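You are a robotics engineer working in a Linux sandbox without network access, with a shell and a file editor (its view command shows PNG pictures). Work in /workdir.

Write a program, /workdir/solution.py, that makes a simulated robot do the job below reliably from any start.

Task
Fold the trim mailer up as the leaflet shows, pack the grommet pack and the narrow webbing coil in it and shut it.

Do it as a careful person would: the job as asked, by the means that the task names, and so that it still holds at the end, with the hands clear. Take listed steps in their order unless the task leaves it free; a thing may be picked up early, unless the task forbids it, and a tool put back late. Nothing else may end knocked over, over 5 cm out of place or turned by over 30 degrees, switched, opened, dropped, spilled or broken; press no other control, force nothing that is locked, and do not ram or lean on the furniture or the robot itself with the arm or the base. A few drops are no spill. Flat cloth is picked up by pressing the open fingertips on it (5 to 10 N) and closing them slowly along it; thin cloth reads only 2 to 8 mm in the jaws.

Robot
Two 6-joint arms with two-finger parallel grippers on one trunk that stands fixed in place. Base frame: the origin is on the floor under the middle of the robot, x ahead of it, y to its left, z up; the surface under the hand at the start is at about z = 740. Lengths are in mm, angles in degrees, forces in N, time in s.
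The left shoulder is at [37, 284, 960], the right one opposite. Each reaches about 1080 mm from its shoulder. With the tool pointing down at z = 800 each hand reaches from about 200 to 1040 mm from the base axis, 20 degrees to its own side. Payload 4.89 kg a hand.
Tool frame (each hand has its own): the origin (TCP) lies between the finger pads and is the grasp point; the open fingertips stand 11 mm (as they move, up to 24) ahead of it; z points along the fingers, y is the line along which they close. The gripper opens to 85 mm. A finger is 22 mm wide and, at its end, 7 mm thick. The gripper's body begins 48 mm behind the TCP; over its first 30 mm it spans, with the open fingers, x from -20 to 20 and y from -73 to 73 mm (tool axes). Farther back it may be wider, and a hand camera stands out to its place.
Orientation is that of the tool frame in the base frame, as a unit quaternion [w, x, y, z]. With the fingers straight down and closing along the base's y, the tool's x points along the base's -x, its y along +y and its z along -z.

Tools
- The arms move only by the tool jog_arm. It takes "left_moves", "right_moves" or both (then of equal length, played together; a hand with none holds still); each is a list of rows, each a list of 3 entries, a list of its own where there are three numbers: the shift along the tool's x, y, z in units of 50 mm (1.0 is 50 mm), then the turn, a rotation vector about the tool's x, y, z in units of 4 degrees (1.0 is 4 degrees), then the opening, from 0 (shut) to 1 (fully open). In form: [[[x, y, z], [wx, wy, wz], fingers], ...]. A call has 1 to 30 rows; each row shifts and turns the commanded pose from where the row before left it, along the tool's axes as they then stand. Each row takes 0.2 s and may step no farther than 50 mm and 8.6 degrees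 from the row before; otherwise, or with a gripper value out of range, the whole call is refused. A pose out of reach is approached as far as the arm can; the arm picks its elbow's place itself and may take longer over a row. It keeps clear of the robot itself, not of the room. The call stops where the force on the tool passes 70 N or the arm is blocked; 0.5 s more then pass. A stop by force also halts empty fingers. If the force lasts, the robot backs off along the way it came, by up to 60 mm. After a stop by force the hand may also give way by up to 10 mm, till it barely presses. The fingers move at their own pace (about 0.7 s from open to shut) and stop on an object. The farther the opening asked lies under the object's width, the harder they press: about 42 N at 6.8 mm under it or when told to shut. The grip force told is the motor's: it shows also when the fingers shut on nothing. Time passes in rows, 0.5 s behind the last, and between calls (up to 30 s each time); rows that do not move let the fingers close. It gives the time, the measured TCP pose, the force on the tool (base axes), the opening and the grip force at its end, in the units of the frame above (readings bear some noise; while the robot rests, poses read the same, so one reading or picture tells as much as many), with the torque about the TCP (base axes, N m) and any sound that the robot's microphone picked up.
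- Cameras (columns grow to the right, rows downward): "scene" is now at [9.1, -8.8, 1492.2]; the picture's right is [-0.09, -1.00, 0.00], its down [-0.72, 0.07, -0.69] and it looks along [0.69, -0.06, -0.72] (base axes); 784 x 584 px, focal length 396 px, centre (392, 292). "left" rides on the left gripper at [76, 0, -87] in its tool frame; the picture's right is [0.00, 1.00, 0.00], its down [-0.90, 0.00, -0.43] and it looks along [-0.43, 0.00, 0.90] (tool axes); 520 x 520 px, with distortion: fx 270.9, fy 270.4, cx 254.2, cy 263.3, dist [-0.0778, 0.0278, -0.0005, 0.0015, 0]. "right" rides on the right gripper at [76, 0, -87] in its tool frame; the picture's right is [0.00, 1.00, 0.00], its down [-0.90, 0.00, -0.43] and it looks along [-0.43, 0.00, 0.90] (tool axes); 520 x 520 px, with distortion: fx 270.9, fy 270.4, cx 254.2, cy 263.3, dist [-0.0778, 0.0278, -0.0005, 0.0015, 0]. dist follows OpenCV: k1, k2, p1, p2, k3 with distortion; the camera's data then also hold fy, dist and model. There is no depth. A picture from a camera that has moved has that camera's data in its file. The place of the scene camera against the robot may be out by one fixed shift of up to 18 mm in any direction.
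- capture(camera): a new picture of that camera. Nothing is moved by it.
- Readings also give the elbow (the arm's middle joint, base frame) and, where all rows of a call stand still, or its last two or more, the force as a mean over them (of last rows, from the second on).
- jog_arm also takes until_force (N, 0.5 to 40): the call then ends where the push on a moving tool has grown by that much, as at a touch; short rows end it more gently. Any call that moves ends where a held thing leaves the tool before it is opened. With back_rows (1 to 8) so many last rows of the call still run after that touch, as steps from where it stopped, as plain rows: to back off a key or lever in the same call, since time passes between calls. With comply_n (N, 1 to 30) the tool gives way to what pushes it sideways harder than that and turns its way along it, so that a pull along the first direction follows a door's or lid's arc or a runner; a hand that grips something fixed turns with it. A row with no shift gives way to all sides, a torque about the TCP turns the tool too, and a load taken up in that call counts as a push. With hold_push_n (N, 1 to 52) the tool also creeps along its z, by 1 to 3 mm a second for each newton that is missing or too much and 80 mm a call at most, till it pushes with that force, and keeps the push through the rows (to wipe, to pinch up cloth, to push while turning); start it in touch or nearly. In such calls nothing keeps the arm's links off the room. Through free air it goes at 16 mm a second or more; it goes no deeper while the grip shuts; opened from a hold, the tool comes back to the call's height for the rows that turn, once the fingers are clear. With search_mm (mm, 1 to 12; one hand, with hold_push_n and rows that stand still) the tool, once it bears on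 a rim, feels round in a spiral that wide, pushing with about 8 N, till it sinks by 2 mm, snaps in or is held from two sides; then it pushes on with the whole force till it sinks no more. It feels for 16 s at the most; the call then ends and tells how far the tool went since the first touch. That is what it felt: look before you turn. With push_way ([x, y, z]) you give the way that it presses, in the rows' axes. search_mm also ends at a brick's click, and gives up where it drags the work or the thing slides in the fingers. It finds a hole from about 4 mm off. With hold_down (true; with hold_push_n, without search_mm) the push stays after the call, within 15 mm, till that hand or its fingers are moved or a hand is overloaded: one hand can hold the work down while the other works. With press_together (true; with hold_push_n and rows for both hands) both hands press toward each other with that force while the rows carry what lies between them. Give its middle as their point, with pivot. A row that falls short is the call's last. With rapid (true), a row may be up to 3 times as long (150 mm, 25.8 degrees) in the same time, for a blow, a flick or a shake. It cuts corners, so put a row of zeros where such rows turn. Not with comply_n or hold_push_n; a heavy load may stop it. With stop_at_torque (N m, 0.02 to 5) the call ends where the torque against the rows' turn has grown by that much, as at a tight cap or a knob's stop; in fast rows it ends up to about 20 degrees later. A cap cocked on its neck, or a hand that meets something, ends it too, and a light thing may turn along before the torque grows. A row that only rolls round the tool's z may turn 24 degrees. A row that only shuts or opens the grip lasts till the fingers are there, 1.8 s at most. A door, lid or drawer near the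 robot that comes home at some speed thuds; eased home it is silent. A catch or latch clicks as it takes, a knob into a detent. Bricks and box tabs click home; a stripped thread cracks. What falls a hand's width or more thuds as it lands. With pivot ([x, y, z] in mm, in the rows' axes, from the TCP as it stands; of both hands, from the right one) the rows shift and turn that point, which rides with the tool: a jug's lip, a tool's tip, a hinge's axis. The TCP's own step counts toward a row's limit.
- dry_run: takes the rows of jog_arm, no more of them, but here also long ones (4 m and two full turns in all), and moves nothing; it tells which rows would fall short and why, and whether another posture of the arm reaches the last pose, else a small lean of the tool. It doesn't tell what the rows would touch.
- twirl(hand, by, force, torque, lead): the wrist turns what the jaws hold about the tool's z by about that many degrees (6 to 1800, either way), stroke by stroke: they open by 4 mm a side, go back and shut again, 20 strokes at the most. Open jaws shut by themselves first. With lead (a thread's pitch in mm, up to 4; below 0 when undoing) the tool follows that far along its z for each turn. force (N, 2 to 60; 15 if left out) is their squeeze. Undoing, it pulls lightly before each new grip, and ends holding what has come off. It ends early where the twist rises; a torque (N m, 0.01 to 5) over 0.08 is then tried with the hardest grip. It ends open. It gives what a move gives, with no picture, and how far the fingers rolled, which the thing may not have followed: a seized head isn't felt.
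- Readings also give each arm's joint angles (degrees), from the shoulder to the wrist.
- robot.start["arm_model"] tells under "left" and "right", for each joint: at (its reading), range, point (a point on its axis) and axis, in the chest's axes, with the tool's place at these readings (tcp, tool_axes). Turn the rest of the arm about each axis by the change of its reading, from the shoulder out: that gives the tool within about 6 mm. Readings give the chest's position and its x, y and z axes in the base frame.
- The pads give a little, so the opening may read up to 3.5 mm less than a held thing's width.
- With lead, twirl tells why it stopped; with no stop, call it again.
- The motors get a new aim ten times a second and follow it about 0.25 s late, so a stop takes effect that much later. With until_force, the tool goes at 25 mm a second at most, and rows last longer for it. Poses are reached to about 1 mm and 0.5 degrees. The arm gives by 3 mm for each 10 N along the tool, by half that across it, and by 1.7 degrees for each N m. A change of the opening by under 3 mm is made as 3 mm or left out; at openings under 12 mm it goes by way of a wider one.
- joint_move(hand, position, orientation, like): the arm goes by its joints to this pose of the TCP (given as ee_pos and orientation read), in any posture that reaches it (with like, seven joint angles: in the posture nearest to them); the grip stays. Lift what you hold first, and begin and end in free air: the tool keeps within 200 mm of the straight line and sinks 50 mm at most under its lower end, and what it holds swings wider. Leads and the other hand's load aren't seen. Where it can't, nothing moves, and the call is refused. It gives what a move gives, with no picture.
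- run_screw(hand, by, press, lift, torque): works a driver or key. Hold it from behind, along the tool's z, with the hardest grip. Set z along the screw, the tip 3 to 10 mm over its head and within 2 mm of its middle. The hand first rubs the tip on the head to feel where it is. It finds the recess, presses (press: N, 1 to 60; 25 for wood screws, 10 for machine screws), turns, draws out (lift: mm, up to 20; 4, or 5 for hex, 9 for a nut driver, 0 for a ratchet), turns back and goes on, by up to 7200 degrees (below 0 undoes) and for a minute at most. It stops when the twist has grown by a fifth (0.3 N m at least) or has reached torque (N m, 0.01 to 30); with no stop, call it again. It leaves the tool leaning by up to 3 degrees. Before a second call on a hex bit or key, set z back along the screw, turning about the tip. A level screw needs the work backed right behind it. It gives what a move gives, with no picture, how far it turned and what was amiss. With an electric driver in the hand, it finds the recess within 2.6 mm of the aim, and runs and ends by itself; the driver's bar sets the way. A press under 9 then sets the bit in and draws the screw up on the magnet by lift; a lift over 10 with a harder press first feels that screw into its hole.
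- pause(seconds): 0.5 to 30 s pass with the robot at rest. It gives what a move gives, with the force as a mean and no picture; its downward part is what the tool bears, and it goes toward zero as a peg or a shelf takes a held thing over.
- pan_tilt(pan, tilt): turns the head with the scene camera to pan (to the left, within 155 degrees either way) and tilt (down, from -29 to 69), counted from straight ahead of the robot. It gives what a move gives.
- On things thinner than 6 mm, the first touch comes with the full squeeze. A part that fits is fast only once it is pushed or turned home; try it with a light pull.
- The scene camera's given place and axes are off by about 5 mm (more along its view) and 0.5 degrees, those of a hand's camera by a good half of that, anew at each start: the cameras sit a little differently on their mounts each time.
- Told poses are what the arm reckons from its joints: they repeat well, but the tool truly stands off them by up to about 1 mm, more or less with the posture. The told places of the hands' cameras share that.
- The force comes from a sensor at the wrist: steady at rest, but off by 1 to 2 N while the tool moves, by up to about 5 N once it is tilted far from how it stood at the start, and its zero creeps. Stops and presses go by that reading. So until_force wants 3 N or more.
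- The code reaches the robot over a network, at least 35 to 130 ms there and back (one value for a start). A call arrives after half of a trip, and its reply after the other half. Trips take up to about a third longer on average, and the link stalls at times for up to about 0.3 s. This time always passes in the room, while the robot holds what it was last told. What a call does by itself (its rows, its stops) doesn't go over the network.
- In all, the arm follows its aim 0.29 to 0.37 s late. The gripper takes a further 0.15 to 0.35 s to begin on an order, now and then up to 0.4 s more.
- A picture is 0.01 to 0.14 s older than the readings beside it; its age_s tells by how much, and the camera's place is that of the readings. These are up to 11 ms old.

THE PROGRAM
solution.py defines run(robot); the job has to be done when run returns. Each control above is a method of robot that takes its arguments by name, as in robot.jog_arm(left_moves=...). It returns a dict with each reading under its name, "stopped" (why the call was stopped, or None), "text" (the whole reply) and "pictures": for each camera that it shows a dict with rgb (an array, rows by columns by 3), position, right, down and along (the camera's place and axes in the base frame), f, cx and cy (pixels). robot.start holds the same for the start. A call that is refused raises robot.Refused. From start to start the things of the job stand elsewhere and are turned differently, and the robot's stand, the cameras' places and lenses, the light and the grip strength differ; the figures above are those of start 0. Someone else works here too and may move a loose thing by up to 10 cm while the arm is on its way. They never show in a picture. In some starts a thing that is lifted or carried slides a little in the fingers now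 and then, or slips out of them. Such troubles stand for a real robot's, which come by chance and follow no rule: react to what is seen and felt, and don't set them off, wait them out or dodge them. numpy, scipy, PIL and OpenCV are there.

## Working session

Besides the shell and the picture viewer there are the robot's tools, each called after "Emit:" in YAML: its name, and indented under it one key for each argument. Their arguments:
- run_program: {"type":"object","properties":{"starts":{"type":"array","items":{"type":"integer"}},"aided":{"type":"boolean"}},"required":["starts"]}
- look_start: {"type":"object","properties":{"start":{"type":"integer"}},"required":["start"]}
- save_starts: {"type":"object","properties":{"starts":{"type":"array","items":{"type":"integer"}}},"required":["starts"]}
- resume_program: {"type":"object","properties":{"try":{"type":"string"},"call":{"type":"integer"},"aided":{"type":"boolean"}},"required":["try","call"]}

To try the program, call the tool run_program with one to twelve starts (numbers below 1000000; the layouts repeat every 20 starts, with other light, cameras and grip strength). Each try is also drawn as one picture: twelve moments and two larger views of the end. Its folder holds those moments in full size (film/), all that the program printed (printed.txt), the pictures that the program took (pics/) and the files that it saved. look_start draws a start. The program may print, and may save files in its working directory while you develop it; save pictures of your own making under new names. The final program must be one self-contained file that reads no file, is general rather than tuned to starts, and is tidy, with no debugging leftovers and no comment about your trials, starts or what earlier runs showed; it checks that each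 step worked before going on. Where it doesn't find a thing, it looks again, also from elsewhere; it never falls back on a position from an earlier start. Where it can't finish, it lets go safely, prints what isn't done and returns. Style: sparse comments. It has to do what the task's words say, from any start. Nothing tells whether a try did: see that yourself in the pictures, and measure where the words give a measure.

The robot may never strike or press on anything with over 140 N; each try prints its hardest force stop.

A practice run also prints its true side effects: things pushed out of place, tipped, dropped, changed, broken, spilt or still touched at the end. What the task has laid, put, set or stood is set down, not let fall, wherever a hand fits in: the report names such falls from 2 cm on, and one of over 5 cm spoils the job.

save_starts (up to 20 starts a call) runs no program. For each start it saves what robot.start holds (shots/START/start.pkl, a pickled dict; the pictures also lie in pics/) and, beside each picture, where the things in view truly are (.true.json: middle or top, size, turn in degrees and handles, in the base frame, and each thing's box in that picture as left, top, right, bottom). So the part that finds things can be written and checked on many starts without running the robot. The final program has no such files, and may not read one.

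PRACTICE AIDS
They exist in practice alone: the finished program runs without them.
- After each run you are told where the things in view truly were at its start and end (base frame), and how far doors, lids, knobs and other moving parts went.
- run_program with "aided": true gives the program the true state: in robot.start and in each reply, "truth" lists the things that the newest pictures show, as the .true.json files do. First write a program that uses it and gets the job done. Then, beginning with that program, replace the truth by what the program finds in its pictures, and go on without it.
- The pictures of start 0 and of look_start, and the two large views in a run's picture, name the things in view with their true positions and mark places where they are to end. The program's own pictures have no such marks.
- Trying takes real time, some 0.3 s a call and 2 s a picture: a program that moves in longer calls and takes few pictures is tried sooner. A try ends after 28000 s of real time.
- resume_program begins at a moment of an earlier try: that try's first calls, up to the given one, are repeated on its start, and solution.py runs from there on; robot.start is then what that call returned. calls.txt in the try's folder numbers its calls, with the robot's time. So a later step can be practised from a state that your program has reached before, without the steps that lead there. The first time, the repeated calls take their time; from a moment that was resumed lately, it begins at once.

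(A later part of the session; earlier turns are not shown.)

```bash
cd /workdir && sed -n 420,862p solution.py
```

```text
    for yaw in range(0, 180 if article.length > article.width else 1, 2):
        outline = footprint(article) @ spin(UP, yaw)[:2, :2].T
        corners = np.vstack([outline, outline + sink * (eye[:2] - near - outline)])
        shape = np.zeros((141, 141), np.float32)
        cv2.fillConvexPoly(shape, cv2.convexHull(np.int32((corners[:, ::-1] + 70) * 8)), 1., shift=3)
        _, score, _, place = cv2.minMaxLoc(cv2.matchTemplate(thing - bench, shape, cv2.TM_CCORR))
        if score > best[0]:
            best = score, yaw, place, shape
    _, yaw, (col, row), shape = best
    inner, outer = cv2.erode(shape, np.ones((5, 5))) > 0, cv2.dilate(shape, np.ones((21, 21))) > 0
    outer &= cv2.dilate(shape, np.ones((7, 7))) == 0
    thing, bench, ground = (chart[row:row + 141, col:col + 141] for chart in (thing, bench, ground))
    if thing[inner].mean() > .5 and bench[inner].mean() < .1 and thing[outer].mean() < .2 and ground[outer].mean() > .6:
        return Frame([near[0] + row - 30, near[1] + col - 30, z], yaw)
    return None


def find_article(view, article, frame, angles):
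    """The place of an article lying flat on the bench beside the mailer, with u across its width."""
    mailer = cv2.dilate(view.paint(card_solids(frame, angles)), np.ones((5, 5), np.uint8)) > 0
    orange = (view.hue < 39) & (view.sat > .4)
    thing, z = view.warm & ~mailer & (orange if article.length == article.width else ~orange), frame.origin[2]
    xs, ys = np.arange(480., 1140., 3), np.arange(-660., 660., 3)
    seen, bench = (view.chart(mask, xs, ys, z + article.height) for mask in (thing, view.bench))
    seen = cv2.blur(seen, (17, 17)) * np.minimum(cv2.blur(bench, (51, 51)), .5)
    for _ in range(4):
        _, share, _, (col, row) = cv2.minMaxLoc(seen)
        if share > .08 and (place := match_article(view, thing, mailer, article, z, vec(xs[row], ys[col]))):
            return place
        cv2.circle(seen, (col, row), 18, 0, -1)
    return None


def tinted(view, article, frame):
    """The pixels that have an article's colour rather than the card's."""
    card = (view.paint(card_solids(frame, {'back': 90, 'front': 90})[:5]) > 0) & view.warm
    hue, sat = np.median(view.hue[card]), np.median(view.sat[card])
    if article.length == article.width:
        return (view.hue < hue - 7) & (view.sat > sat)
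    glare = view.rgb.min(-1) > 1.7 * np.median(view.rgb.min(-1)[card])
    return (view.hue > hue + 7) & view.warm | glare & ~view.bench


def find_packed(views, article, frame):
    """Where an article lies in the open box, as u and v."""
    us, vs = np.arange(-84., 85.), np.arange(-54., 55.)
    grid = frame.point(np.stack(np.broadcast_arrays(us[:, None], vs, CARD + article.height), -1))
    seen = np.max([view.sample(tinted(view, article, frame), view.project(grid)) for view in views], 0)
    _, share, _, (col, row) = cv2.minMaxLoc(cv2.blur(seen, (45, 45), borderType=cv2.BORDER_CONSTANT))
    return vec(us[row], vs[col]) if share > .45 else None


def find_fallen(views, article, frame):
    """The middle of an article in or beside the box, however it lies: the space where two views show it."""
    grid = np.stack(np.meshgrid(np.arange(-300., 301., 4), np.arange(-64., 80., 4), np.arange(4., 80., 6)), -1)
    votes = [view.sample(tinted(view, article, frame) & view.warm, view.project(frame.point(grid))) for view in views]
    points = grid[sum(votes) > 1.5]
    return np.median(points, 0) if len(points) > 60 else None


def find_bench_edge(view, blank):
    """The near edge of the bench top, as a frame on it with v pointing inward."""
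    xs, ys, z = np.arange(380., 760.), np.arange(-400., 401., 6.), blank.origin[2]
    blue = view.chart(view.blue, xs, ys, z)
    hidden = cv2.dilate(view.paint(card_solids(blank, {})) | view.dark, np.ones((9, 9), np.uint8))
    other = (1 - blue) * view.chart(1 - hidden, xs, ys, z)
    before, after = cv2.blur(other, (1, 21))[:-22], cv2.blur(blue, (1, 21))[22:]
    rows = np.argmax(before + after, 0)
    sure = (before + after).max(0) > 1.8
    x, y = xs[rows[sure] + 11], ys[sure]
    if len(x) < 15:
        return None
    near = np.percentile(x, 30)
    line = least_squares(lambda p: p[0] + p[1] * y - x, [near, 0.], loss='cauchy', f_scale=2.)
    if (np.abs(line.fun) < 4).sum() < 15:
        return None
    return Frame([line.x[0], 0, z], -90 - np.degrees(np.arctan(line.x[1])))


# ---------------------------------------------------------------- the robot

DOWN = np.diag([-1., 1., -1.])
TOO_FAR, SLIPPED = 'out of reach', 'left the tool'


def split_turn(rot):
    """The tool's lean off the vertical, and its roll away from camera-toward-the-robot."""
    axis = np.cross(-UP, rot[:, 2])
    lean = axis / max(np.linalg.norm(axis), 1e-9) * np.arccos(np.clip(-rot[2, 2], -1, 1))
    level = Rotation.from_rotvec(-lean).as_matrix() @ rot
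    return np.r_[lean, np.arctan2(-level[1, 0], -level[0, 0])]


def join_turn(turn):
    return Rotation.from_rotvec(turn[:3]).as_matrix() @ spin(UP, np.degrees(turn[3])) @ DOWN


def glide(start, goal, step):
    """Poses along a straight line; the wrist never rolls round by the far side."""
    a, b = split_turn(start.rot), split_turn(goal.rot)
    count = int(max(np.linalg.norm(goal.tcp - start.tcp) / step - 1e-6, 0)) + 1
    while True:
        poses = [Pose(start.tcp + (goal.tcp - start.tcp) * t, join_turn(a + (b - a) * t), goal.gap)
                 for t in np.linspace(0, 1, count + 1)]
        if all(np.linalg.norm(turn_between(p.rot, q.rot)) < np.radians(8.4) for p, q in zip(poses, poses[1:])):
            return poses[1:]
        count += 1


class Rig:
    def __init__(self, robot):
        self.robot, self.reading = robot, robot.start
        self.mounts = {name: np.zeros(6) for name in ('scene', 'left', 'right')}
        self.aim = {side: self.pose(side) for side in SIDES}
        self.zero = {side: np.zeros(3) for side in SIDES}
        self.clicks = 0

    def read(self, side, what):
        return np.array(self.reading[f'{SIDES[side]}_{what}'], float)

    def pose(self, side):
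        rot = Rotation.from_quat(np.roll(self.read(side, 'orientation'), -1)).as_matrix()
        return Pose(self.read(side, 'ee_pos'), rot, float(np.clip(self.read(side, 'width'), 0, OPEN)))

    def width(self, side):
        return float(self.read(side, 'width'))

    def force(self, side):
        return self.read(side, 'wrist_force') - self.zero[side]

    def tare(self, side):
        self.zero[side] = self.read(side, 'wrist_force')

    def rebase(self, side):
        self.aim[side] = self.pose(side)._replace(gap=self.aim[side].gap)

    def wait(self, seconds):
        while seconds > 0:
            self.reading = self.robot.pause(seconds=float(np.clip(seconds, .5, 30)))
            seconds -= 30

    def look(self, camera):
        name = SIDES.get(camera, camera)
        view = View(name, self.robot.capture(camera=name)['pictures'][name], self.mounts[name])
        for side in SIDES:
            view.hide(self.pose(side).hulls()[:4 if side == camera else 5])
        return view

    def play(self, paths, **options):
        """Runs one row for each pose. Returns why the robot stopped early, if it did."""
        length = max(map(len, paths.values()))
        paths = {side: path + path[-1:] * (length - len(path)) for side, path in paths.items()}
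        for first in range(0, length, 30):
            moves = {}
            for side, path in paths.items():
                rows = moves[SIDES[side] + '_moves'] = []
                for pose in path[first:first + 30]:
                    last, self.aim[side] = self.aim[side], pose
                    rows.append([((pose.tcp - last.tcp) @ last.rot / 50).tolist(),
                                 (np.degrees(turn_between(last.rot, pose.rot)) / 4).tolist(),
                                 float(np.clip(pose.gap / OPEN, 0, 1))])
            self.reading = self.robot.jog_arm(**moves, **options)
            self.clicks += self.reading['text'].count('click')
            stopped = self.reading['stopped'] or (TOO_FAR if TOO_FAR in self.reading['text'] else None)
            if stopped:
                for side in paths:
                    self.rebase(side)
                return stopped
        return None

    def path(self, side, poses, step):
        ends = [self.aim[side], *poses]
        return [pose for a, b in zip(ends, ends[1:]) for pose in glide(a, b, step)]

    def follow(self, goals, step):
        """Runs through the poses, and on past one just out of reach or card that leaves the fingers."""
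        for _ in range(8):
            paths = {side: self.path(side, poses, step) for side, poses in goals.items()}
            stopped = self.play(paths)
            if not stopped:
                return
            if stopped != TOO_FAR and SLIPPED not in stopped:
                break
            done = {side: np.argmin([np.linalg.norm(pose.tcp - self.aim[side].tcp) for pose in path])
                    + (stopped == TOO_FAR) for side, path in paths.items()}
            goals = {side: path[done[side]:] for side, path in paths.items() if path[done[side]:]}
            if not goals:
                return
        raise Failure(stopped)

    def push(self, side, *poses, step=12.):
        """A move in touch with the work."""
        self.follow({side: poses}, step)

    def travel(self, goals, step=48.):
        """A move of one hand or both through free air."""
        self.follow(goals, step)
        for side, poses in goals.items():
            self.rebase(side)
            self.tare(side)
            if np.linalg.norm(self.aim[side].tcp - poses[-1].tcp) > 20:
                raise Failure(f'the {SIDES[side]} hand did not get where it was sent')

    def move(self, side, *poses, step=48.):
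        self.travel({side: poses}, step)

    def grip(self, side, gap):
        self.play({side: [self.aim[side]._replace(gap=gap)]})
        return self.width(side)

    def feel(self, side, shift, step=2., newtons=4.):
        """Moves on until something is touched; tells whether it was."""
        return bool(self.play({side: self.path(side, [self.aim[side].shifted(shift)], step)}, until_force=newtons))

    def bear(self, side, load, slack=3., tries=3):
        """Leans on what the fingers touch with this force, by the arm's own give."""
        for _ in range(tries):
            missing = load + self.force(side)
            if np.linalg.norm(missing) < slack:
                break
            rot = self.aim[side].rot
            self.push(side, self.aim[side].shifted(rot @ (missing @ rot * [.2, .2, .33])), step=4.)
        return -self.force(side) @ unit(load)


# ---------------------------------------------------------------- the job

OVERHANG = 42.
SETTLE = 8.
GRIP_Z = 7.5
TUCK_REST = 39.
PINCHES = 5.5, 2.5, 0., 0.
BLANK = np.vstack(list(outlines({}).values()))
NOOK = vec(141, 57, 0)

Step = namedtuple('Step', 'name action goal check', defaults=[None])


def rolled(angle):
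    """The fingers straight down, the camera turned this far from the front toward the right."""
    return attitude(camera=(sind(angle), -cosd(angle)))


def in_reach(side, point, slack=0.):
    return np.hypot(point[0] - 60, point[1] + side * 420) < 880 + slack


class Job:
    def __init__(self, robot):
        self.rig = Rig(robot)
        self.box, self.bench, self.holder = Frame([700, 0, BENCH_Z], 0), None, None
        self.angles, self.level, self.views = {}, {}, {}
        self.places, self.packed = dict.fromkeys(ARTICLES), {}
        self.latched, self.seated = set(), set()

    def rest_pose(self, side):
        return Frame([430, 0, BENCH_Z], -90).pose((side * 450, 0, 270), rolled(0), OPEN)

    def mark_articles(self, view):
        for article, place in self.places.items():
            self.places[article] = find_article(view, article, self.box, self.angles) or place

    def misfit(self, views, frame=None, angles=None):
        others = [place for place in self.places.values() if place]
        return max(misfit(view, frame or self.box, angles or self.angles, self.bench, others) for view in views)

    def depth(self, u=0., v=0.):
        """How far in from the front edge of the bench a point of the mailer is."""
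        return self.bench.local(self.box.point((u, v, 0)))[1]

    def find_blank(self):
        rig = self.rig
        rig.travel({side: [self.rest_pose(side)] for side in SIDES})
        for pan, tilt in ((0, 46), (12, 50), (-12, 42)):
            rig.reading = rig.robot.pan_tilt(pan=pan, tilt=tilt)
            view = rig.look('scene')
            frame, score = search_card(view, self.box, {})
            if score > .6:
                self.box = fit_card([view], frame, {}, reaches=(6, 4, 3))[0]
                self.mark_articles(view)
                return view
        raise Failure('the blank was not found')

    def view_blank(self, roll, height):
        middle = self.box.point((0, 30, 0))
        over = Frame([min(middle[0], 740), np.clip(middle[1], -120, 120), middle[2]], -90)
        self.rig.travel({side: [over.pose((side * 140, 0, height), attitude(
            (side, 0), 12, (side * sind(roll), -cosd(roll))))] for side in SIDES})
        return [self.rig.look(side) for side in SIDES]

    def survey_blank(self, calibrate=False):
        """Looks at the flat blank from above; its known outline can also true up the hand cameras."""
        for roll, height in ((-15, 190), (-15, 230), (20, 260)):
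            views = self.view_blank(roll, height)
            frame, score = max((search_card(view, self.box, {}) for view in views), key=lambda found: found[1])
            if score > .4:
                self.box = frame
                views += self.view_blank(80, 170) if calibrate else []
                self.box, _, support = fit_card(views, frame, {}, calibrate=SIDES.values() if calibrate else ())
                for view in views:
                    self.bench = self.bench or find_bench_edge(view, self.box)
                if self.bench and sum(support.values()) > 70 * len(views) and self.misfit(views) < 15:
                    return
            self.find_blank()
        raise Failure('the blank was not seen clearly from above')

    def work_place(self):
        return Frame(self.bench.point((0, 113 - OVERHANG, 0)), self.bench.yaw)

    def blank_way(self, turn):
        """The blank's places as it turns and goes to the front edge, clear of the back of the bench."""
        def home(yaw):
            depths = (BLANK @ spin(UP, yaw - self.bench.yaw).T)[:, 1]
            return vec(0, min(-OVERHANG - depths.min(), BENCH_DEPTH - depths.max(), 135), 0)
        away = self.bench.local(self.box.origin) - home(self.box.yaw)
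        count = int(max(abs(turn) / 6, np.linalg.norm(away) / 12, 2)) + 1
        return [Frame(self.bench.point(home(self.box.yaw + turn * t) + away * (1 - t) ** 2), self.box.yaw + turn * t)
                for t in np.linspace(0, 1, count + 1)]

    def plan_shift(self):
        """Picks two opposite nooks of the blank, one for each hand, and the way they can take it."""
        wanted, plans = wrap(self.bench.yaw - self.box.yaw), []
        for signs in ((1, 1, 0), (1, -1, 0), (-1, 1, 0), (-1, -1, 0)):
            nooks = {side: side * NOOK * signs for side in SIDES}
            slant = wrap(self.box.yaw + 90 + np.degrees(np.arctan2(*nooks[RIGHT][1::-1])))
            turn = np.clip(slant + wanted, -72, 72) - slant
            way = self.blank_way(turn)
            if abs(slant) < 75 and abs(turn) > min(abs(wanted), 8) - 1e-3 and all(
                    in_reach(side, place.point(nooks[side] * 1.15)) for side in SIDES for place in way):
                plans.append((abs(turn) - abs(slant + turn / 2) / 100, nooks, way, turn))
        return max(plans, key=lambda plan: plan[0])[1:] if plans else None

    def touch_down(self, side, pose, *before):
        self.rig.move(side, *before, pose.shifted(6 * UP))
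        if not self.rig.feel(side, -14 * UP):
            raise Failure('the fingers touched nothing where they were to press')

    def draw_nearer(self):
        """Slides the blank toward the robot under a fingertip."""
        rig, side = self.rig, RIGHT if self.box.origin[1] < 0 else LEFT
        pose = Frame(self.box.origin, -90).pose((0, 0, CARD), attitude((0, -1), 25))
        rig.move(-side, self.rest_pose(-side))
        self.touch_down(side, pose, pose.shifted(60 * UP))
        rig.bear(side, -9 * UP, tries=1)
        way = self.work_place().origin - self.box.origin
        pull = unit(way) * min(1.5 * np.linalg.norm(way), 110)
        rig.push(side, rig.aim[side].shifted(pull), step=10.)
        rig.move(side, rig.aim[side].shifted(40 * UP))
        self.box = Frame(self.box.origin + .6 * pull, self.box.yaw)

    def shift_blank(self, nooks, way, turn):
        """Steers the blank between two fingertips set on the bench beside it."""
        rig = self.rig
        quarter = round(wrap(self.bench.yaw - self.box.yaw - turn / 2) / 90)
        half = vec(11, 7, 0) if quarter % 2 else vec(7, 11, 0)

        def pose(side, place, play, z):
            tip = nooks[side] + np.sign(nooks[side]) * (half + play)
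            return place.pose(tip + (z - place.origin[2]) * UP, rolled(90 * quarter))
        z = self.box.origin[2]
        rig.travel({side: [pose(side, way[0], 8, z + height) for height in (70, 7)] for side in SIDES})
        if self.misfit([rig.look(side) for side in SIDES]) > 8:
            return rig.travel({side: [rig.aim[side].shifted(60 * UP)] for side in SIDES})
        for side in SIDES:
            on_bench = self.bench.local(rig.aim[side].tip())[1] > 10
            if side not in self.level and on_bench and rig.feel(side, -14 * UP):
                self.level[side] = rig.pose(side).tip()[2]
        if not self.level:
            raise Failure('the bench top was not felt')
        self.bench.origin[2] = z = min(self.level.values())
        low = {side: min(self.level.get(side, z), z + 1.5) + .5 for side in SIDES}
        rig.play({side: rig.path(side, [pose(side, way[0], 8, low[side])]
                                 + [pose(side, place, 1.5, low[side]) for place in way], 50.) for side in SIDES})
        rig.travel({side: [pose(side, way[-1], 4, z + height) for height in (2, 40)] for side in SIDES})
        self.box = Frame([*way[-1].origin[:2], z], way[-1].yaw)

    def lined_up(self):
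        off = self.work_place().local(self.box.origin)
        return self.level and abs(off[0]) < 20 and abs(off[1]) < 8 and abs(wrap(self.box.yaw - self.bench.yaw)) < 3

    def line_up(self):
        """Brings the blank square to the front edge of the bench, its front wall overhanging."""
        scene, rough = self.find_blank(), self.box
        self.survey_blank(calibrate=True)
        if np.linalg.norm(self.box.origin - rough.origin) < 45:
            scene.mount[:3] += (self.box.origin - rough.origin) @ scene.axes
            self.mark_articles(scene)
        for _ in range(14):
            if self.clear_way(self.blank_way(wrap(self.bench.yaw - self.box.yaw))):
                self.survey_blank()
            elif self.lined_up():
                return
            else:
                plan = self.plan_shift()
                self.shift_blank(*plan) if plan else self.draw_nearer()
                self.survey_blank(calibrate=self.lined_up())
        raise Failure('the blank could not be lined up')

    def standby(self, side):
        return self.box.pose((side * 240, -40, 150), leaning(side, 15))

    def stand_by(self):
        """Takes the hands that hold nothing to where they see the mailer; returns which they are."""
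        free = [side for side in SIDES if side != self.holder]
        goals = {side: [self.standby(side)] for side in free
                 if np.linalg.norm(self.rig.aim[side].tcp - self.standby(side).tcp) > 15}
        if goals:
            self.rig.travel(goals)
        return free

    def withdraw(self):
        """Sets down or lets go of what the hands hold and backs them away, from any pose."""
        rig = self.rig
        for side in sorted(SIDES, key=lambda side: side == self.holder):
            rig.aim[side] = rig.pose(side)
            if rig.read(side, 'gripper_force') > 5 and rig.width(side) > 2:
                if rig.width(side) > 45:
                    rig.feel(side, -150 * UP, step=5., newtons=6.)
                rig.grip(side, min(rig.width(side) + 16, OPEN))
            lifted = rig.aim[side].shifted(15 * UP * (side == self.holder))
            if np.linalg.norm(lifted.tcp - self.standby(side).tcp) > 30 and self.box.local(lifted.tcp)[2] < 260:
                rig.play({side: rig.path(side, [lifted, lifted.backed(90), lifted.backed(90).shifted(60 * UP)], 30.)})
        self.holder = None

    def fit(self, views, frame, angles, loose=()):
        hinged = ['front', 'back'] if 'front' in angles else ['back', 'lid']
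        if ('outer', LEFT) in angles:
            hinged = ['lid'] if angles['lid'] < 75 else []
        loose = [name for name in angles if name in hinged or name in loose]
        frame, angles, support = fit_card(views, frame, angles, loose)
        seen = sum(support.values()) > 25 * len(views)
        return self.misfit(views, frame, angles) if seen else np.inf, frame, angles

    def locate(self, goal=None, in_doubt=False):
        """Finds the mailer anew, and how far the creases named in goal have come toward it."""
        goal = goal or {}
        shapes = [{**self.angles, **{name: share * angle + (1 - share) * self.angles.get(name, 0.)
                                     for name, angle in goal.items()}} for share in np.linspace(1, 0, 8 if goal else 1)]
        for tolerance in (7, 12, 25):
            self.views = {side: self.rig.look(side) for side in self.stand_by()}
            views, scene = list(self.views.values()), self.rig.look('scene')
            best = self.fit(views, self.box, shapes[0])
            if best[0] > 7 or in_doubt:
```

```bash
cd /workdir && sed -n 903,1371p solution.py
```

```text
            self.hold(side, self.on_floor(side * 4, 11, leaning(side, 26, -40, 42)))

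    def let_go(self, side, rise):
        rig = self.rig
        rig.push(side, rig.aim[side]._replace(tcp=rig.pose(side).tcp + 3 * UP), step=5.)
        rig.move(side, rig.aim[side].shifted(rise * UP), self.standby(side))

    def unpin(self, rise=110.):
        if self.holder:
            side, self.holder = self.holder, None
            self.let_go(side, rise)

    def at_face(self, panel, spot, angles, rot, gap=0., finger=0, press=0.):
        """The pose whose fingertip touches the outer face of a panel at this spot."""
        point, turn = spot_on(panel, spot, {**self.angles, **angles})
        normal = -turn[:, 2]
        return self.box.pose(point + normal * (CARD / 2 + standoff(rot, normal, finger) - press), rot, gap, finger)

    def low_hold(self, u=10., v=-34.):
        """The fingers laid low from the front, so that the lid can swing over them."""
        return self.on_floor(u, v, attitude((0, -1), 62))

    def lift_back(self):
        """Tips the blank over the bench's edge to get under a wing, and swings the back wall over by it."""
        rig, rot = self.rig, leaning(RIGHT, 64, 15, -75)
        if not self.lined_up():
            self.line_up()

        def pose(angle):
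            slope = rot[:, 2] @ vec(0, sind(angle), -cosd(angle))
            return self.at_face(('wing', RIGHT), (111, 184), {'back': angle}, rot, press=-max(18 * slope, 0))
        brim, aside = self.low_hold(-25, -101), self.box.axes @ vec(45, 0, 0)
        self.hover(LEFT, brim.shifted(60 * UP))
        rig.travel({LEFT: [brim.shifted(5 * UP)], RIGHT: [pose(20).shifted(aside + z * UP) for z in (70, 0)]})
        rig.push(LEFT, brim.shifted((.28 * self.depth(-25, -107) - 1) * UP), step=2.)
        rig.push(RIGHT, pose(20))
        rig.push(LEFT, brim.shifted(4 * UP), step=3.)
        rig.move(LEFT, brim.shifted(25 * UP), self.low_hold().shifted(25 * UP))
        self.pin(LEFT, self.low_hold().shifted(4 * UP))
        rig.push(RIGHT, *map(pose, sweep(20, 138, 7)), step=25.)
        rig.push(RIGHT, *map(pose, sweep(138, 56, 9)), step=25.)
        rig.move(RIGHT, rig.aim[RIGHT].backed(60))

    def behind_back(self, side, angle, height):
        return self.at_face('back', (side * 72, WALL_V + height), {'back': angle}, leaning(side, 62, 30, 0))

    def crease_back(self):
        """Card springs back by nearly half, so the wall is held bent far over for a while."""
        rig = self.rig
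        if not self.holder:
            self.hold(LEFT, self.low_hold(), over=60.)

        def pose(angle):
            return self.behind_back(RIGHT, angle, 46)
        rig.move(RIGHT, pose(46).backed(80), pose(46))
        rig.push(RIGHT, *map(pose, [*sweep(46, 136, 8), *sweep(136, 147, 4)]), step=25.)
        rig.wait(SETTLE)
        rig.push(RIGHT, *map(pose, sweep(147, 70, 10)), step=25.)
        rig.move(RIGHT, rig.aim[RIGHT].backed(100), self.standby(RIGHT))
        self.unpin(60.)

    def at_front_edge(self, angle, clearance=0.):
        """The pose whose outer pad lies behind the front wall, reaching well past its free edge."""
        point, turn = spot_on('front', (35, -113), {'front': angle})
        rot, outward, inner = attitude((0, -1), 35, (1, 0)), -turn[:, 1], turn[:, 2]
        tip = point + (clearance - np.interp(angle, (45, 70), (1., 0))) * outward - inner * CARD / 2
        tip = tip + 14 * (rot[:, 2] if rot[:, 2] @ inner < 0 else -outward)
        return self.box.pose(tip, rot, 40., -np.sign(rot[1, 1]))

    def raise_front(self):
        """Carries the overhanging front wall round its crease on the face of one pad."""
        if self.depth(35, -113) > -20:
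            return self.draw_nearer()
        rig, pose, angle = self.rig, self.at_front_edge, max(self.angles.get('front', 0.) - 15, -4)
        self.hold(LEFT, self.on_floor(-45, 13, leaning(LEFT, 15, -30, 0)))
        way_in = (30, -20, 70), (0, -5, 15), (0, 0, 0)
        rig.move(RIGHT, *[pose(angle, 9).shifted(self.box.axes @ way) for way in way_in])
        rig.push(RIGHT, *map(pose, [angle, *sweep(angle, 136, 6), *sweep(136, 146, 5)]), step=25.)
        rig.wait(SETTLE)
        rig.push(RIGHT, *map(pose, sweep(146, 70, 8)), step=25.)
        rig.move(RIGHT, rig.aim[RIGHT].shifted(self.box.axes @ vec(0, -25, 45)))

    def fold_ear(self, side, wall):
        """Sweeps an ear round with the shut fingertips, far enough for it to stay square."""
        rig, ear, rear = self.rig, (wall + ' ear', side), wall == 'back'
        outward = vec(0, 1 if rear else -1, 0)

        def pose(angle):
            rot = leaning(side, 49, np.interp(angle, (0, 90), (10, -20))) if rear else leaning(side, 21)
            return self.at_face(ear, (side * 129, outward[1] * (WALL_V + 12)), {ear: angle}, rot)
        self.hold_floor(-side)
        start = pose(0).shifted(self.box.axes @ outward * 28)
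        rig.move(side, start.backed(80), start)
        rig.push(side, *map(pose, sweep(0, 160, 15)), step=20.)
        rig.wait(3)
        rig.push(side, *map(pose, sweep(160, 70, 20)), step=25.)
        rig.move(side, rig.aim[side].shifted(self.box.axes @ vec(side * 40 * rear, -15 * rear, 60)), self.standby(side))

    def square_walls(self, side):
        """Pushes the front and back walls upright again; the work on the ears leaves them leaning out."""
        rig = self.rig

        def front(angle):
            return self.at_face('front', (side * 55, -WALL_V - 42), {'front': angle}, attitude((side * .5, -1), 30))

        def back(angle):
            return self.behind_back(side, angle, 42)
        self.hold_floor(-side)
        behind = back(62).backed(80)
        for pose, way in ((front, [front(58).shifted(70 * UP)]),
                          (back, [behind.shifted(self.box.axes @ vec(side * 40, -20, 30)), behind])):
            rig.move(side, *way, pose(60))
            rig.push(side, *map(pose, sweep(60, 94, 9)), step=20.)
            rig.wait(2)
            rig.push(side, *map(pose, sweep(94, 60, 17)), step=25.)
            rig.move(side, *way[::-1], self.standby(side))

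    def at_brink(self):
        return all(self.depth(side * 133, -WALL_V) < -13 for side in SIDES)

    def draw_to_edge(self, side):
        """Slides the mailer by the foot of its front wall till the side flaps overhang the bench."""
        rig, rot = self.rig, leaning(side, 15, 60, 0)
        slant = self.depth(100) - self.depth(-100)
        foot = vec(np.clip(slant, -20, 20), CARD / 2 - WALL_V + standoff(rot, vec(0, 1, 0)), 6 + standoff(rot, UP))
        way = vec(0, max(35 - abs(slant) / 2, 26) - self.depth(), 0)

        def pose(*shift):
            return self.box.pose(foot + shift, rot)
        self.unpin()
        rig.move(side, pose(0, 25, 110), pose(0, 25, 25), pose(0, 6, 0))
        rig.push(side, pose(*way), step=9.)
        self.box = Frame(self.box.point(way), self.box.yaw)
        rig.move(side, pose(0, 20, 10), pose(0, 20, 110), self.standby(side))

    def raise_side(self, side):
        """Lifts a side wall by its overhanging front edge and brings the open jaws in behind it."""
        rig, rot, wall = self.rig, leaning(side, 50, -57, 33), ('outer', side)

        def pose(angle):
            slope = rot[:, 2] @ vec(-side * sind(angle), 0, cosd(angle))
            return self.at_face(wall, (side * 133, angle / 9 - 56), {wall: angle}, rot, press=min(11 * slope, 0))
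        rig.move(side, *[pose(-8).shifted(self.box.axes @ way) for way in ((0, -40, 50), (0, -25, 0), (0, 0, 0))])
        rig.push(side, *map(pose, sweep(-8, 92, 8)), step=20.)
        rig.push(side, *map(pose, sweep(92, 35, 8)), step=20.)
        start = self.rolling(side, 40, 0).shifted(self.box.axes @ vec(side * 28, 0, 0))
        rig.move(side, rig.aim[side].shifted(self.box.axes @ vec(side * 10, -35, -5)),
                 start.shifted(self.box.axes @ vec(side * 15, -90, 0)), start)
        rig.push(side, *[self.rolling(side, a, 0) for a in sweep(40, 90, 10)], step=25.)
        rig.push(side, *[self.rolling(side, 90, a) for a in sweep(0, 100, 8)], step=20.)

    def regain_side(self, side):
        """Stands up a side wall that has sprung back half rolled."""
        rot = leaning(side, 45)

        def pose(u, z):
            return self.box.pose((side * u, -5, z), rot, 58., side * np.sign(rot[0, 1]))
        self.rig.move(side, pose(190, 70), pose(170, 30))
        self.rig.push(side, pose(OUTER_U + 5, 34), self.rolling(side, 90, 100), step=15.)

    def rolling(self, side, outer, bend):
        """The inner finger on the inner wall, bent over this far, and the outer one backing the outer wall."""
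        top = min(.8 * bend, 94.)
        angles = {('outer', side): outer, ('top', side): top, ('inner', side): bend - top}
        lean = np.interp(bend, (100, 155), (35, 0))
        rot = leaning(side, lean)
        finger = -side * np.sign(rot[0, 1])
        tip = self.box.local(self.at_face(('inner', side), (side * 195, -5), angles, rot, 56., finger).tip(finger))
        gap = 56. if bend < 80 else (OUTER_U + CARD / 2 - side * tip[0]) / cosd(lean)
        return self.box.pose(tip, rot, gap, finger)

    def astride(self, side, lean, gap, out=0.):
        """The jaws over a rolled side wall, the outer pad against it."""
        rot = leaning(side, lean)
        return self.box.pose((side * (OUTER_U + CARD / 2 + out), -5, 24), rot, gap, side * np.sign(rot[0, 1]))

    def pinch_side(self, side, gap):
        """Squeezes the roll flat; rocking it outward eases the tabs over the floor."""
        rig = self.rig

        def pinch(lean, width, out):
            rig.push(side, self.astride(side, lean, width, out)._replace(gap=gap))
        rig.push(side, self.astride(side, 0, 26), self.astride(side, -3, 23, 1.2))
        pinch(-3, 21, 1.2)
        for lean in (1, 4, 7, 10):
            if rig.width(side) > 12:
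                pinch(lean, rig.width(side), lean / 3)
        pinch(0, min(rig.width(side), 10), 0)
        return 6 < rig.width(side) < 11

    def latch_side(self, side):
        """Slides the pinch down, harder each time, till it drags the tabs into their slots with a click."""
        rig, clicks = self.rig, self.rig.clicks
        for gap in PINCHES:
            if self.pinch_side(side, gap):
                start = rig.pose(side).tcp[2]
                while (start - rig.pose(side).tcp[2] < (4 if rig.clicks > clicks else 11)
                       and start - rig.aim[side].tcp[2] < 30 and rig.force(side)[2] < 55):
                    rig.push(side, rig.aim[side].shifted(-3 * UP), step=2.)
                rig.push(side, rig.aim[side]._replace(tcp=rig.pose(side).tcp - 3 * UP))
                if rig.clicks > clicks:
                    self.latched.add(side)
                    break
        rig.grip(side, 24)
        rig.move(side, rig.aim[side].shifted(54 * UP))

    def seat_side(self, side):
        """A press on top drives the tabs home; they must have clicked, and the wall must bear it."""
        rig, top = self.rig, self.box.pose((side * 88, -5, 63), leaning(side, 0))
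        clicks = rig.clicks
        self.touch_down(side, top, top.shifted(10 * UP))
        firm = rig.bear(side, -30 * UP, tries=4) > 18 and self.box.local(rig.pose(side).tip())[2] > RIM_Z - 6
        latched = firm and (side in self.latched or rig.clicks > clicks)
        self.let_go(side, 20. if latched else 70.)
        if not latched:
            self.latched.discard(side)
            raise Failure(f'the {SIDES[side]} wall did not latch')
        self.seated.add(side)

    def fold_side(self, side):
        rig, begun = self.rig, self.angles.get(('top', side), 0.) > 20
        if not (begun or self.at_brink()):
            return self.draw_to_edge(side)
        self.hold_floor(-side)
        if side not in self.latched:
            self.regain_side(side) if begun else self.raise_side(side)
            rig.push(side, *[self.rolling(side, 90, a) for a in sweep(100, 150, 4)], step=20.)
            self.latch_side(side)
        self.seat_side(side)
        self.unpin()
        self.angles.update(front=88., back=88.)

    def is_seated(self, side):
        """Whether a side wall was pressed home and now looks rolled rather than sprung open."""
        rolled_up, sprung = ({**self.angles, ('outer', side): outer, ('top', side): top, ('inner', side): inner}
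                             for outer, top, inner in ((90., 90., 90.), (48., 43., 72.)))
        if self.misfit([self.views[side]], angles=rolled_up) > self.misfit([self.views[side]], angles=sprung):
            self.latched.discard(side)
            self.seated.discard(side)
        if side in self.seated:
            self.angles = rolled_up
        return side in self.seated

    def slide_back(self, side):
        """Takes the box by a side wall and sets it well onto the bench."""
        rig, grip = self.rig, self.box.pose((side * 90, -5, 35), leaning(side, 0), 10.)._replace(gap=30.)
        rig.move(side, grip.shifted(45 * UP), grip)
        if not 6 < rig.grip(side, 0) < 13:
            raise Failure('the side wall was not gripped')
        way = self.bench.axes @ vec(0, 95 - self.depth(), 0)
        rig.push(side, rig.aim[side].shifted(way), step=15.)
        self.box = Frame(self.box.origin + way, self.box.yaw)
        rig.grip(side, 30)
        rig.move(side, rig.aim[side].shifted(50 * UP), self.standby(side))

    # ------------------------------------------------------------ the articles

    def spot(self, article):
        """Finds an article roughly: from the head, and failing that from the hands."""
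        rig = self.rig
        for spread in (0, 450, 260, 380):
            views = []
            if spread:
                self.unpin()
                rig.travel({side: [self.bench.pose((side * spread, 260 - spread / 2, 300),
                                                   leaning(side, 20, -60, 0), OPEN)] for side in SIDES})
                views = [rig.look(side) for side in SIDES]
            for view in [*views, rig.look('scene')]:
                if place := find_article(view, article, self.box, self.angles):
                    self.places[article] = place
                    return place
        raise Failure(f'the {article.name} was not found')

    def reach_for(self, side, article, place):
        """The grip across an article, and how far it leans; a far one is reached with more lean."""
        home = vec(60, -side * 420, place.origin[2]) - place.origin
        facing = np.degrees(np.arctan2(home[1], home[0])) + 90
        twist = wrap(place.yaw - facing, 180) if article.length > article.width else 0.
        extra = np.interp(np.linalg.norm(home), (860, 980), (0, 15))
        lean = 18 + extra * cosd(twist)
        rot = spin((0, 1, 0), -extra * sind(twist)) @ attitude((0, -1), lean)
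        grip = Frame(place.origin, facing + twist).pose((0, 0, GRIP_Z), rot, article.width)
        return grip._replace(gap=OPEN), lean

    def beside(self, side, pose, z):
        """The pose moved out to the way round the mailer's raised lid."""
        u, v, _ = self.box.local(pose.tcp)
        return pose._replace(tcp=self.box.point((side * max(side * u, 280), v, z))) if self.angles else pose

    def rake(self, spot):
        """Tips over and draws away an article that has come to rest at a side wall, in the box or outside."""
        rig, wall, inside = self.rig, RIGHT if spot[0] > 0 else LEFT, abs(spot[0]) < 90
        side = -wall if inside else wall
        foot = vec(wall * (71 if inside else max(111, abs(spot[0]) - 50)), np.clip(spot[1], -10, 15), 0)
        above = self.box.pose(foot + 105 * UP, leaning(side, 35, -25, 0))
        rig.move(side, self.beside(side, above, 150), above)
        touched = rig.feel(side, (-70 if inside else -98) * UP, step=5.)
        sink = touched * (14 if self.box.local(rig.pose(side).tip())[2] > 45 else 2)
        rig.feel(side, self.box.axes @ vec(side * (45 if inside else 75), 0, -sink), step=5., newtons=15.)
        rig.move(side, rig.aim[side].shifted(70 * UP), self.standby(side))

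    def lay_flat(self, article):
        """Sees to it that an article which has slipped neither stands on edge nor leans on the box."""
        for _ in range(3):
            self.locate()
            spot = find_fallen([*self.views.values(), self.rig.look('scene')], article, self.box)
            if spot is None or self.places[article] or (abs(spot[0]) < 90 and spot[2] < 30):
                return
            self.rake(spot)

    def pick(self, article):
        """Takes an article up a little; returns the hand and its lean."""
        rig, place = self.rig, self.places[article] or self.spot(article)
        self.unpin()
        for _ in range(6):
            side = RIGHT if place.origin[1] < 0 else LEFT
            over = self.reach_for(side, article, place)[0].backed(100)
            far = np.linalg.norm(over.tcp - rig.aim[side].tcp) > 150
            rig.move(side, self.beside(side, over, 140) if far else over, over)
            seen = self.places[article] = find_article(rig.look(side), article, self.box, self.angles)
            if not seen:
                rig.move(side, self.beside(side, over.shifted(60 * UP), 170), self.rest_pose(side))
                place = self.spot(article)
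                continue
            moved, place = np.linalg.norm(seen.origin - place.origin), seen
            if moved > 25:
                print(f'The {article.name} is {moved:.0f} mm from where it was seen before.')
                continue
            if ('outer', RIGHT) in self.angles and (np.abs(self.box.local(place.origin)) < (175, 45, 9)).all():
                self.rake(self.box.local(place.origin))
                self.locate()
                place = self.spot(article)
                continue
            grip, lean = self.reach_for(side, article, place)
            rig.move(side, grip.backed(45))
            touched = rig.feel(side, grip.tcp - rig.aim[side].tcp, step=5., newtons=6.)
            if not touched and abs(rig.grip(side, 0) - article.width) < 6:
                if self.carry(side, article, rig.aim[side].shifted(25 * UP), step=13.):
                    return side, lean
            rig.grip(side, OPEN)
            rig.move(side, rig.aim[side].backed(60))
        raise Failure(f'the {article.name} could not be picked up')

    def carry(self, side, article, *poses, step=35.):
        """Carries an article; tells whether it is still in the fingers."""
        rig = self.rig
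        stopped = rig.play({side: rig.path(side, [pose._replace(gap=0.) for pose in poses], step)})
        rig.tare(side)
        if SLIPPED in (stopped or '') or abs(rig.width(side) - article.width) > 9:
            print(f'The {article.name} slipped out of the fingers.')
            return False
        if stopped:
            raise Failure(f'the {article.name} met something on its way')
        return True

    def deliver(self, side, article, *poses):
        """Carries an article along the poses and lowers it at the last until it rests."""
        rig, self.places[article] = self.rig, None
        if not self.carry(side, article, *poses):
            rig.move(side, rig.aim[side].shifted(70 * UP))
            return False
        rig.feel(side, -45 * UP, step=3.)
        rig.grip(side, article.width + 12)
        clear = rig.aim[side].backed(30)
        rig.move(side, clear, clear.shifted(75 * UP))
        return True

    def clear_way(self, way=(), margin=25.):
        """Sets aside an article that lies where the card or the hands will pass."""
        work = self.work_place() if way else self.box
        shapes = [place.point(outline) for place in [work, *way] for outline in outlines({}).values()]
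        shapes.append(work.point([(u, v, 0) for u, v in mirrored([(240, -113), (240, 110), (165, 205)])]))

        def room(point):
            return -max(cv2.pointPolygonTest(np.float32(shape[:, :2]), tuple(point[:2]), True) for shape in shapes)
        for article in ARTICLES:
            if room((self.places[article] or self.spot(article)).origin) < article.length / 2 + margin:
                side, lean = self.pick(article)
                others = [place.origin for other, place in self.places.items() if place and other != article]
                spots = [self.bench.point((side * u, v, 0)) for u in (370, 430) for v in (190, 110, 270)]
                spot = Frame(max(spots, key=lambda p: min(
                    90, room(p), *[np.linalg.norm(p - other) - 50 for other in others])), self.bench.yaw)
                if self.deliver(side, article, spot.pose((0, 0, GRIP_Z + 20), attitude((0, -1), lean), article.width)):
                    self.places[article] = spot
                return True
        return False

    def pack(self, article):
        """Lays an article in the free half of the box, the hand tipped inward so that it clears the wall."""
        rig = self.rig
        side, lean = self.pick(article)
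        slot = -np.copysign(1, sum(self.packed.values())) if self.packed else RIGHT
        rot = spin((0, 1, 0), -12 * slot) @ attitude((0, -1), lean)

        def pose(u, z):
            return self.box.pose((u, 4, z), rot, article.width)
        low = rig.aim[side]
        way = [self.beside(side, low, self.box.local(low.tcp)[2]),
               low._replace(tcp=pose(side * 230, 35).tcp, rot=self.box.axes @ attitude((0, -1), lean)),
               pose(side * 170, 100), pose(37 * slot, 100), pose(37 * slot, 42)]
        delivered = self.deliver(side, article, *way)
        rig.move(side, self.beside(side, rig.aim[side], 150))
        if not delivered:
            self.lay_flat(article)

    def is_packed(self, article):
        place = find_packed(self.views.values(), article, self.box)
        if place is not None:
            self.packed[article], self.places[article] = place[0], None
        return place is not None

    # ------------------------------------------------------------ shutting

    def on_tuck(self, side, lid, tuck):
        """The jaws on the tuck flap from its free edge."""
        point, turn = spot_on('tuck', (side * 25, TUCK_V + 16), {**self.angles, 'lid': lid, 'tuck': tuck})
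        upright = attitude((side, 0), 15, (side, 0))
        return self.box.pose(point, turn @ spin((1, 0, 0), -90) @ upright, 3.)._replace(gap=0.)

    def take_tuck(self, side, pose=None, gap=45.):
        rig, pose = self.rig, (pose or self.on_tuck(side, 0, 0))._replace(gap=gap)
        rig.move(side, pose.backed(50).shifted(self.box.axes @ vec(side * 90, -60, 0)), pose.backed(50), pose)
        if not 1.2 < rig.grip(side, 0) < 6:
            raise Failure('the tuck flap was not gripped')

    def leave_tuck(self, side):
        self.rig.grip(side, 45)
        self.rig.move(side, self.rig.aim[side].backed(50))

    def fold_wing(self, side):
        """Sweeps a wing round while the other hand steadies the lid."""
        rig, wing = self.rig, ('wing', side)

        def pose(angle, press=0.):
            rot = leaning(side, 55, np.interp(angle, (0, 90), (15, -20)))
            return self.at_face(wing, (side * 119, 182), {wing: angle}, rot, press=press)
        self.take_tuck(-side)
        rig.move(side, pose(0, -22).backed(70), pose(0, -22))
        rig.push(side, *map(pose, sweep(0, 162, 15)), step=20.)
        rig.wait(3)
        rig.push(side, *map(pose, sweep(162, 70, 20)), step=25.)
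        rig.move(side, self.standby(side))
        self.leave_tuck(-side)
        rig.move(-side, rig.aim[-side].shifted(self.box.axes @ vec(-side * 110, -50, 0)), self.standby(-side))

    def bend_tuck(self, side):
        """Creases the tuck flap only so far that it keeps the spring which holds the lid shut."""
        rig = self.rig
        self.take_tuck(side)
        rig.push(side, *[self.on_tuck(side, -a / 14, a) for a in sweep(0, 72, 8)], step=30.)
        rig.wait(4)
        rig.push(side, *[self.on_tuck(side, -a / 14, a) for a in sweep(72, 40, 8)], step=30.)
        self.leave_tuck(side)
        self.angles['tuck'] = TUCK_REST

    def raise_lid(self, side):
        """Stands the lid up again after the tuck flap has missed the box, and creases the flap further."""
        rig, sprung = self.rig, {**self.angles, 'lid': min(self.angles['lid'], 53.), 'tuck': TUCK_REST}
        lid = self.fit(self.views.values(), self.box, sprung)[2]['lid']

        def pose(angle):
            return self.on_tuck(side, angle, 64 - angle)
        self.take_tuck(side, pose(lid + 2), 65.)
        rig.push(side, *map(pose, sweep(lid, -35, 7)), step=30.)
        rig.wait(4)
        rig.push(side, *map(pose, sweep(-35, 5, 7)), step=30.)
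        self.leave_tuck(side)
        self.angles.update(lid=5., tuck=52.)
```

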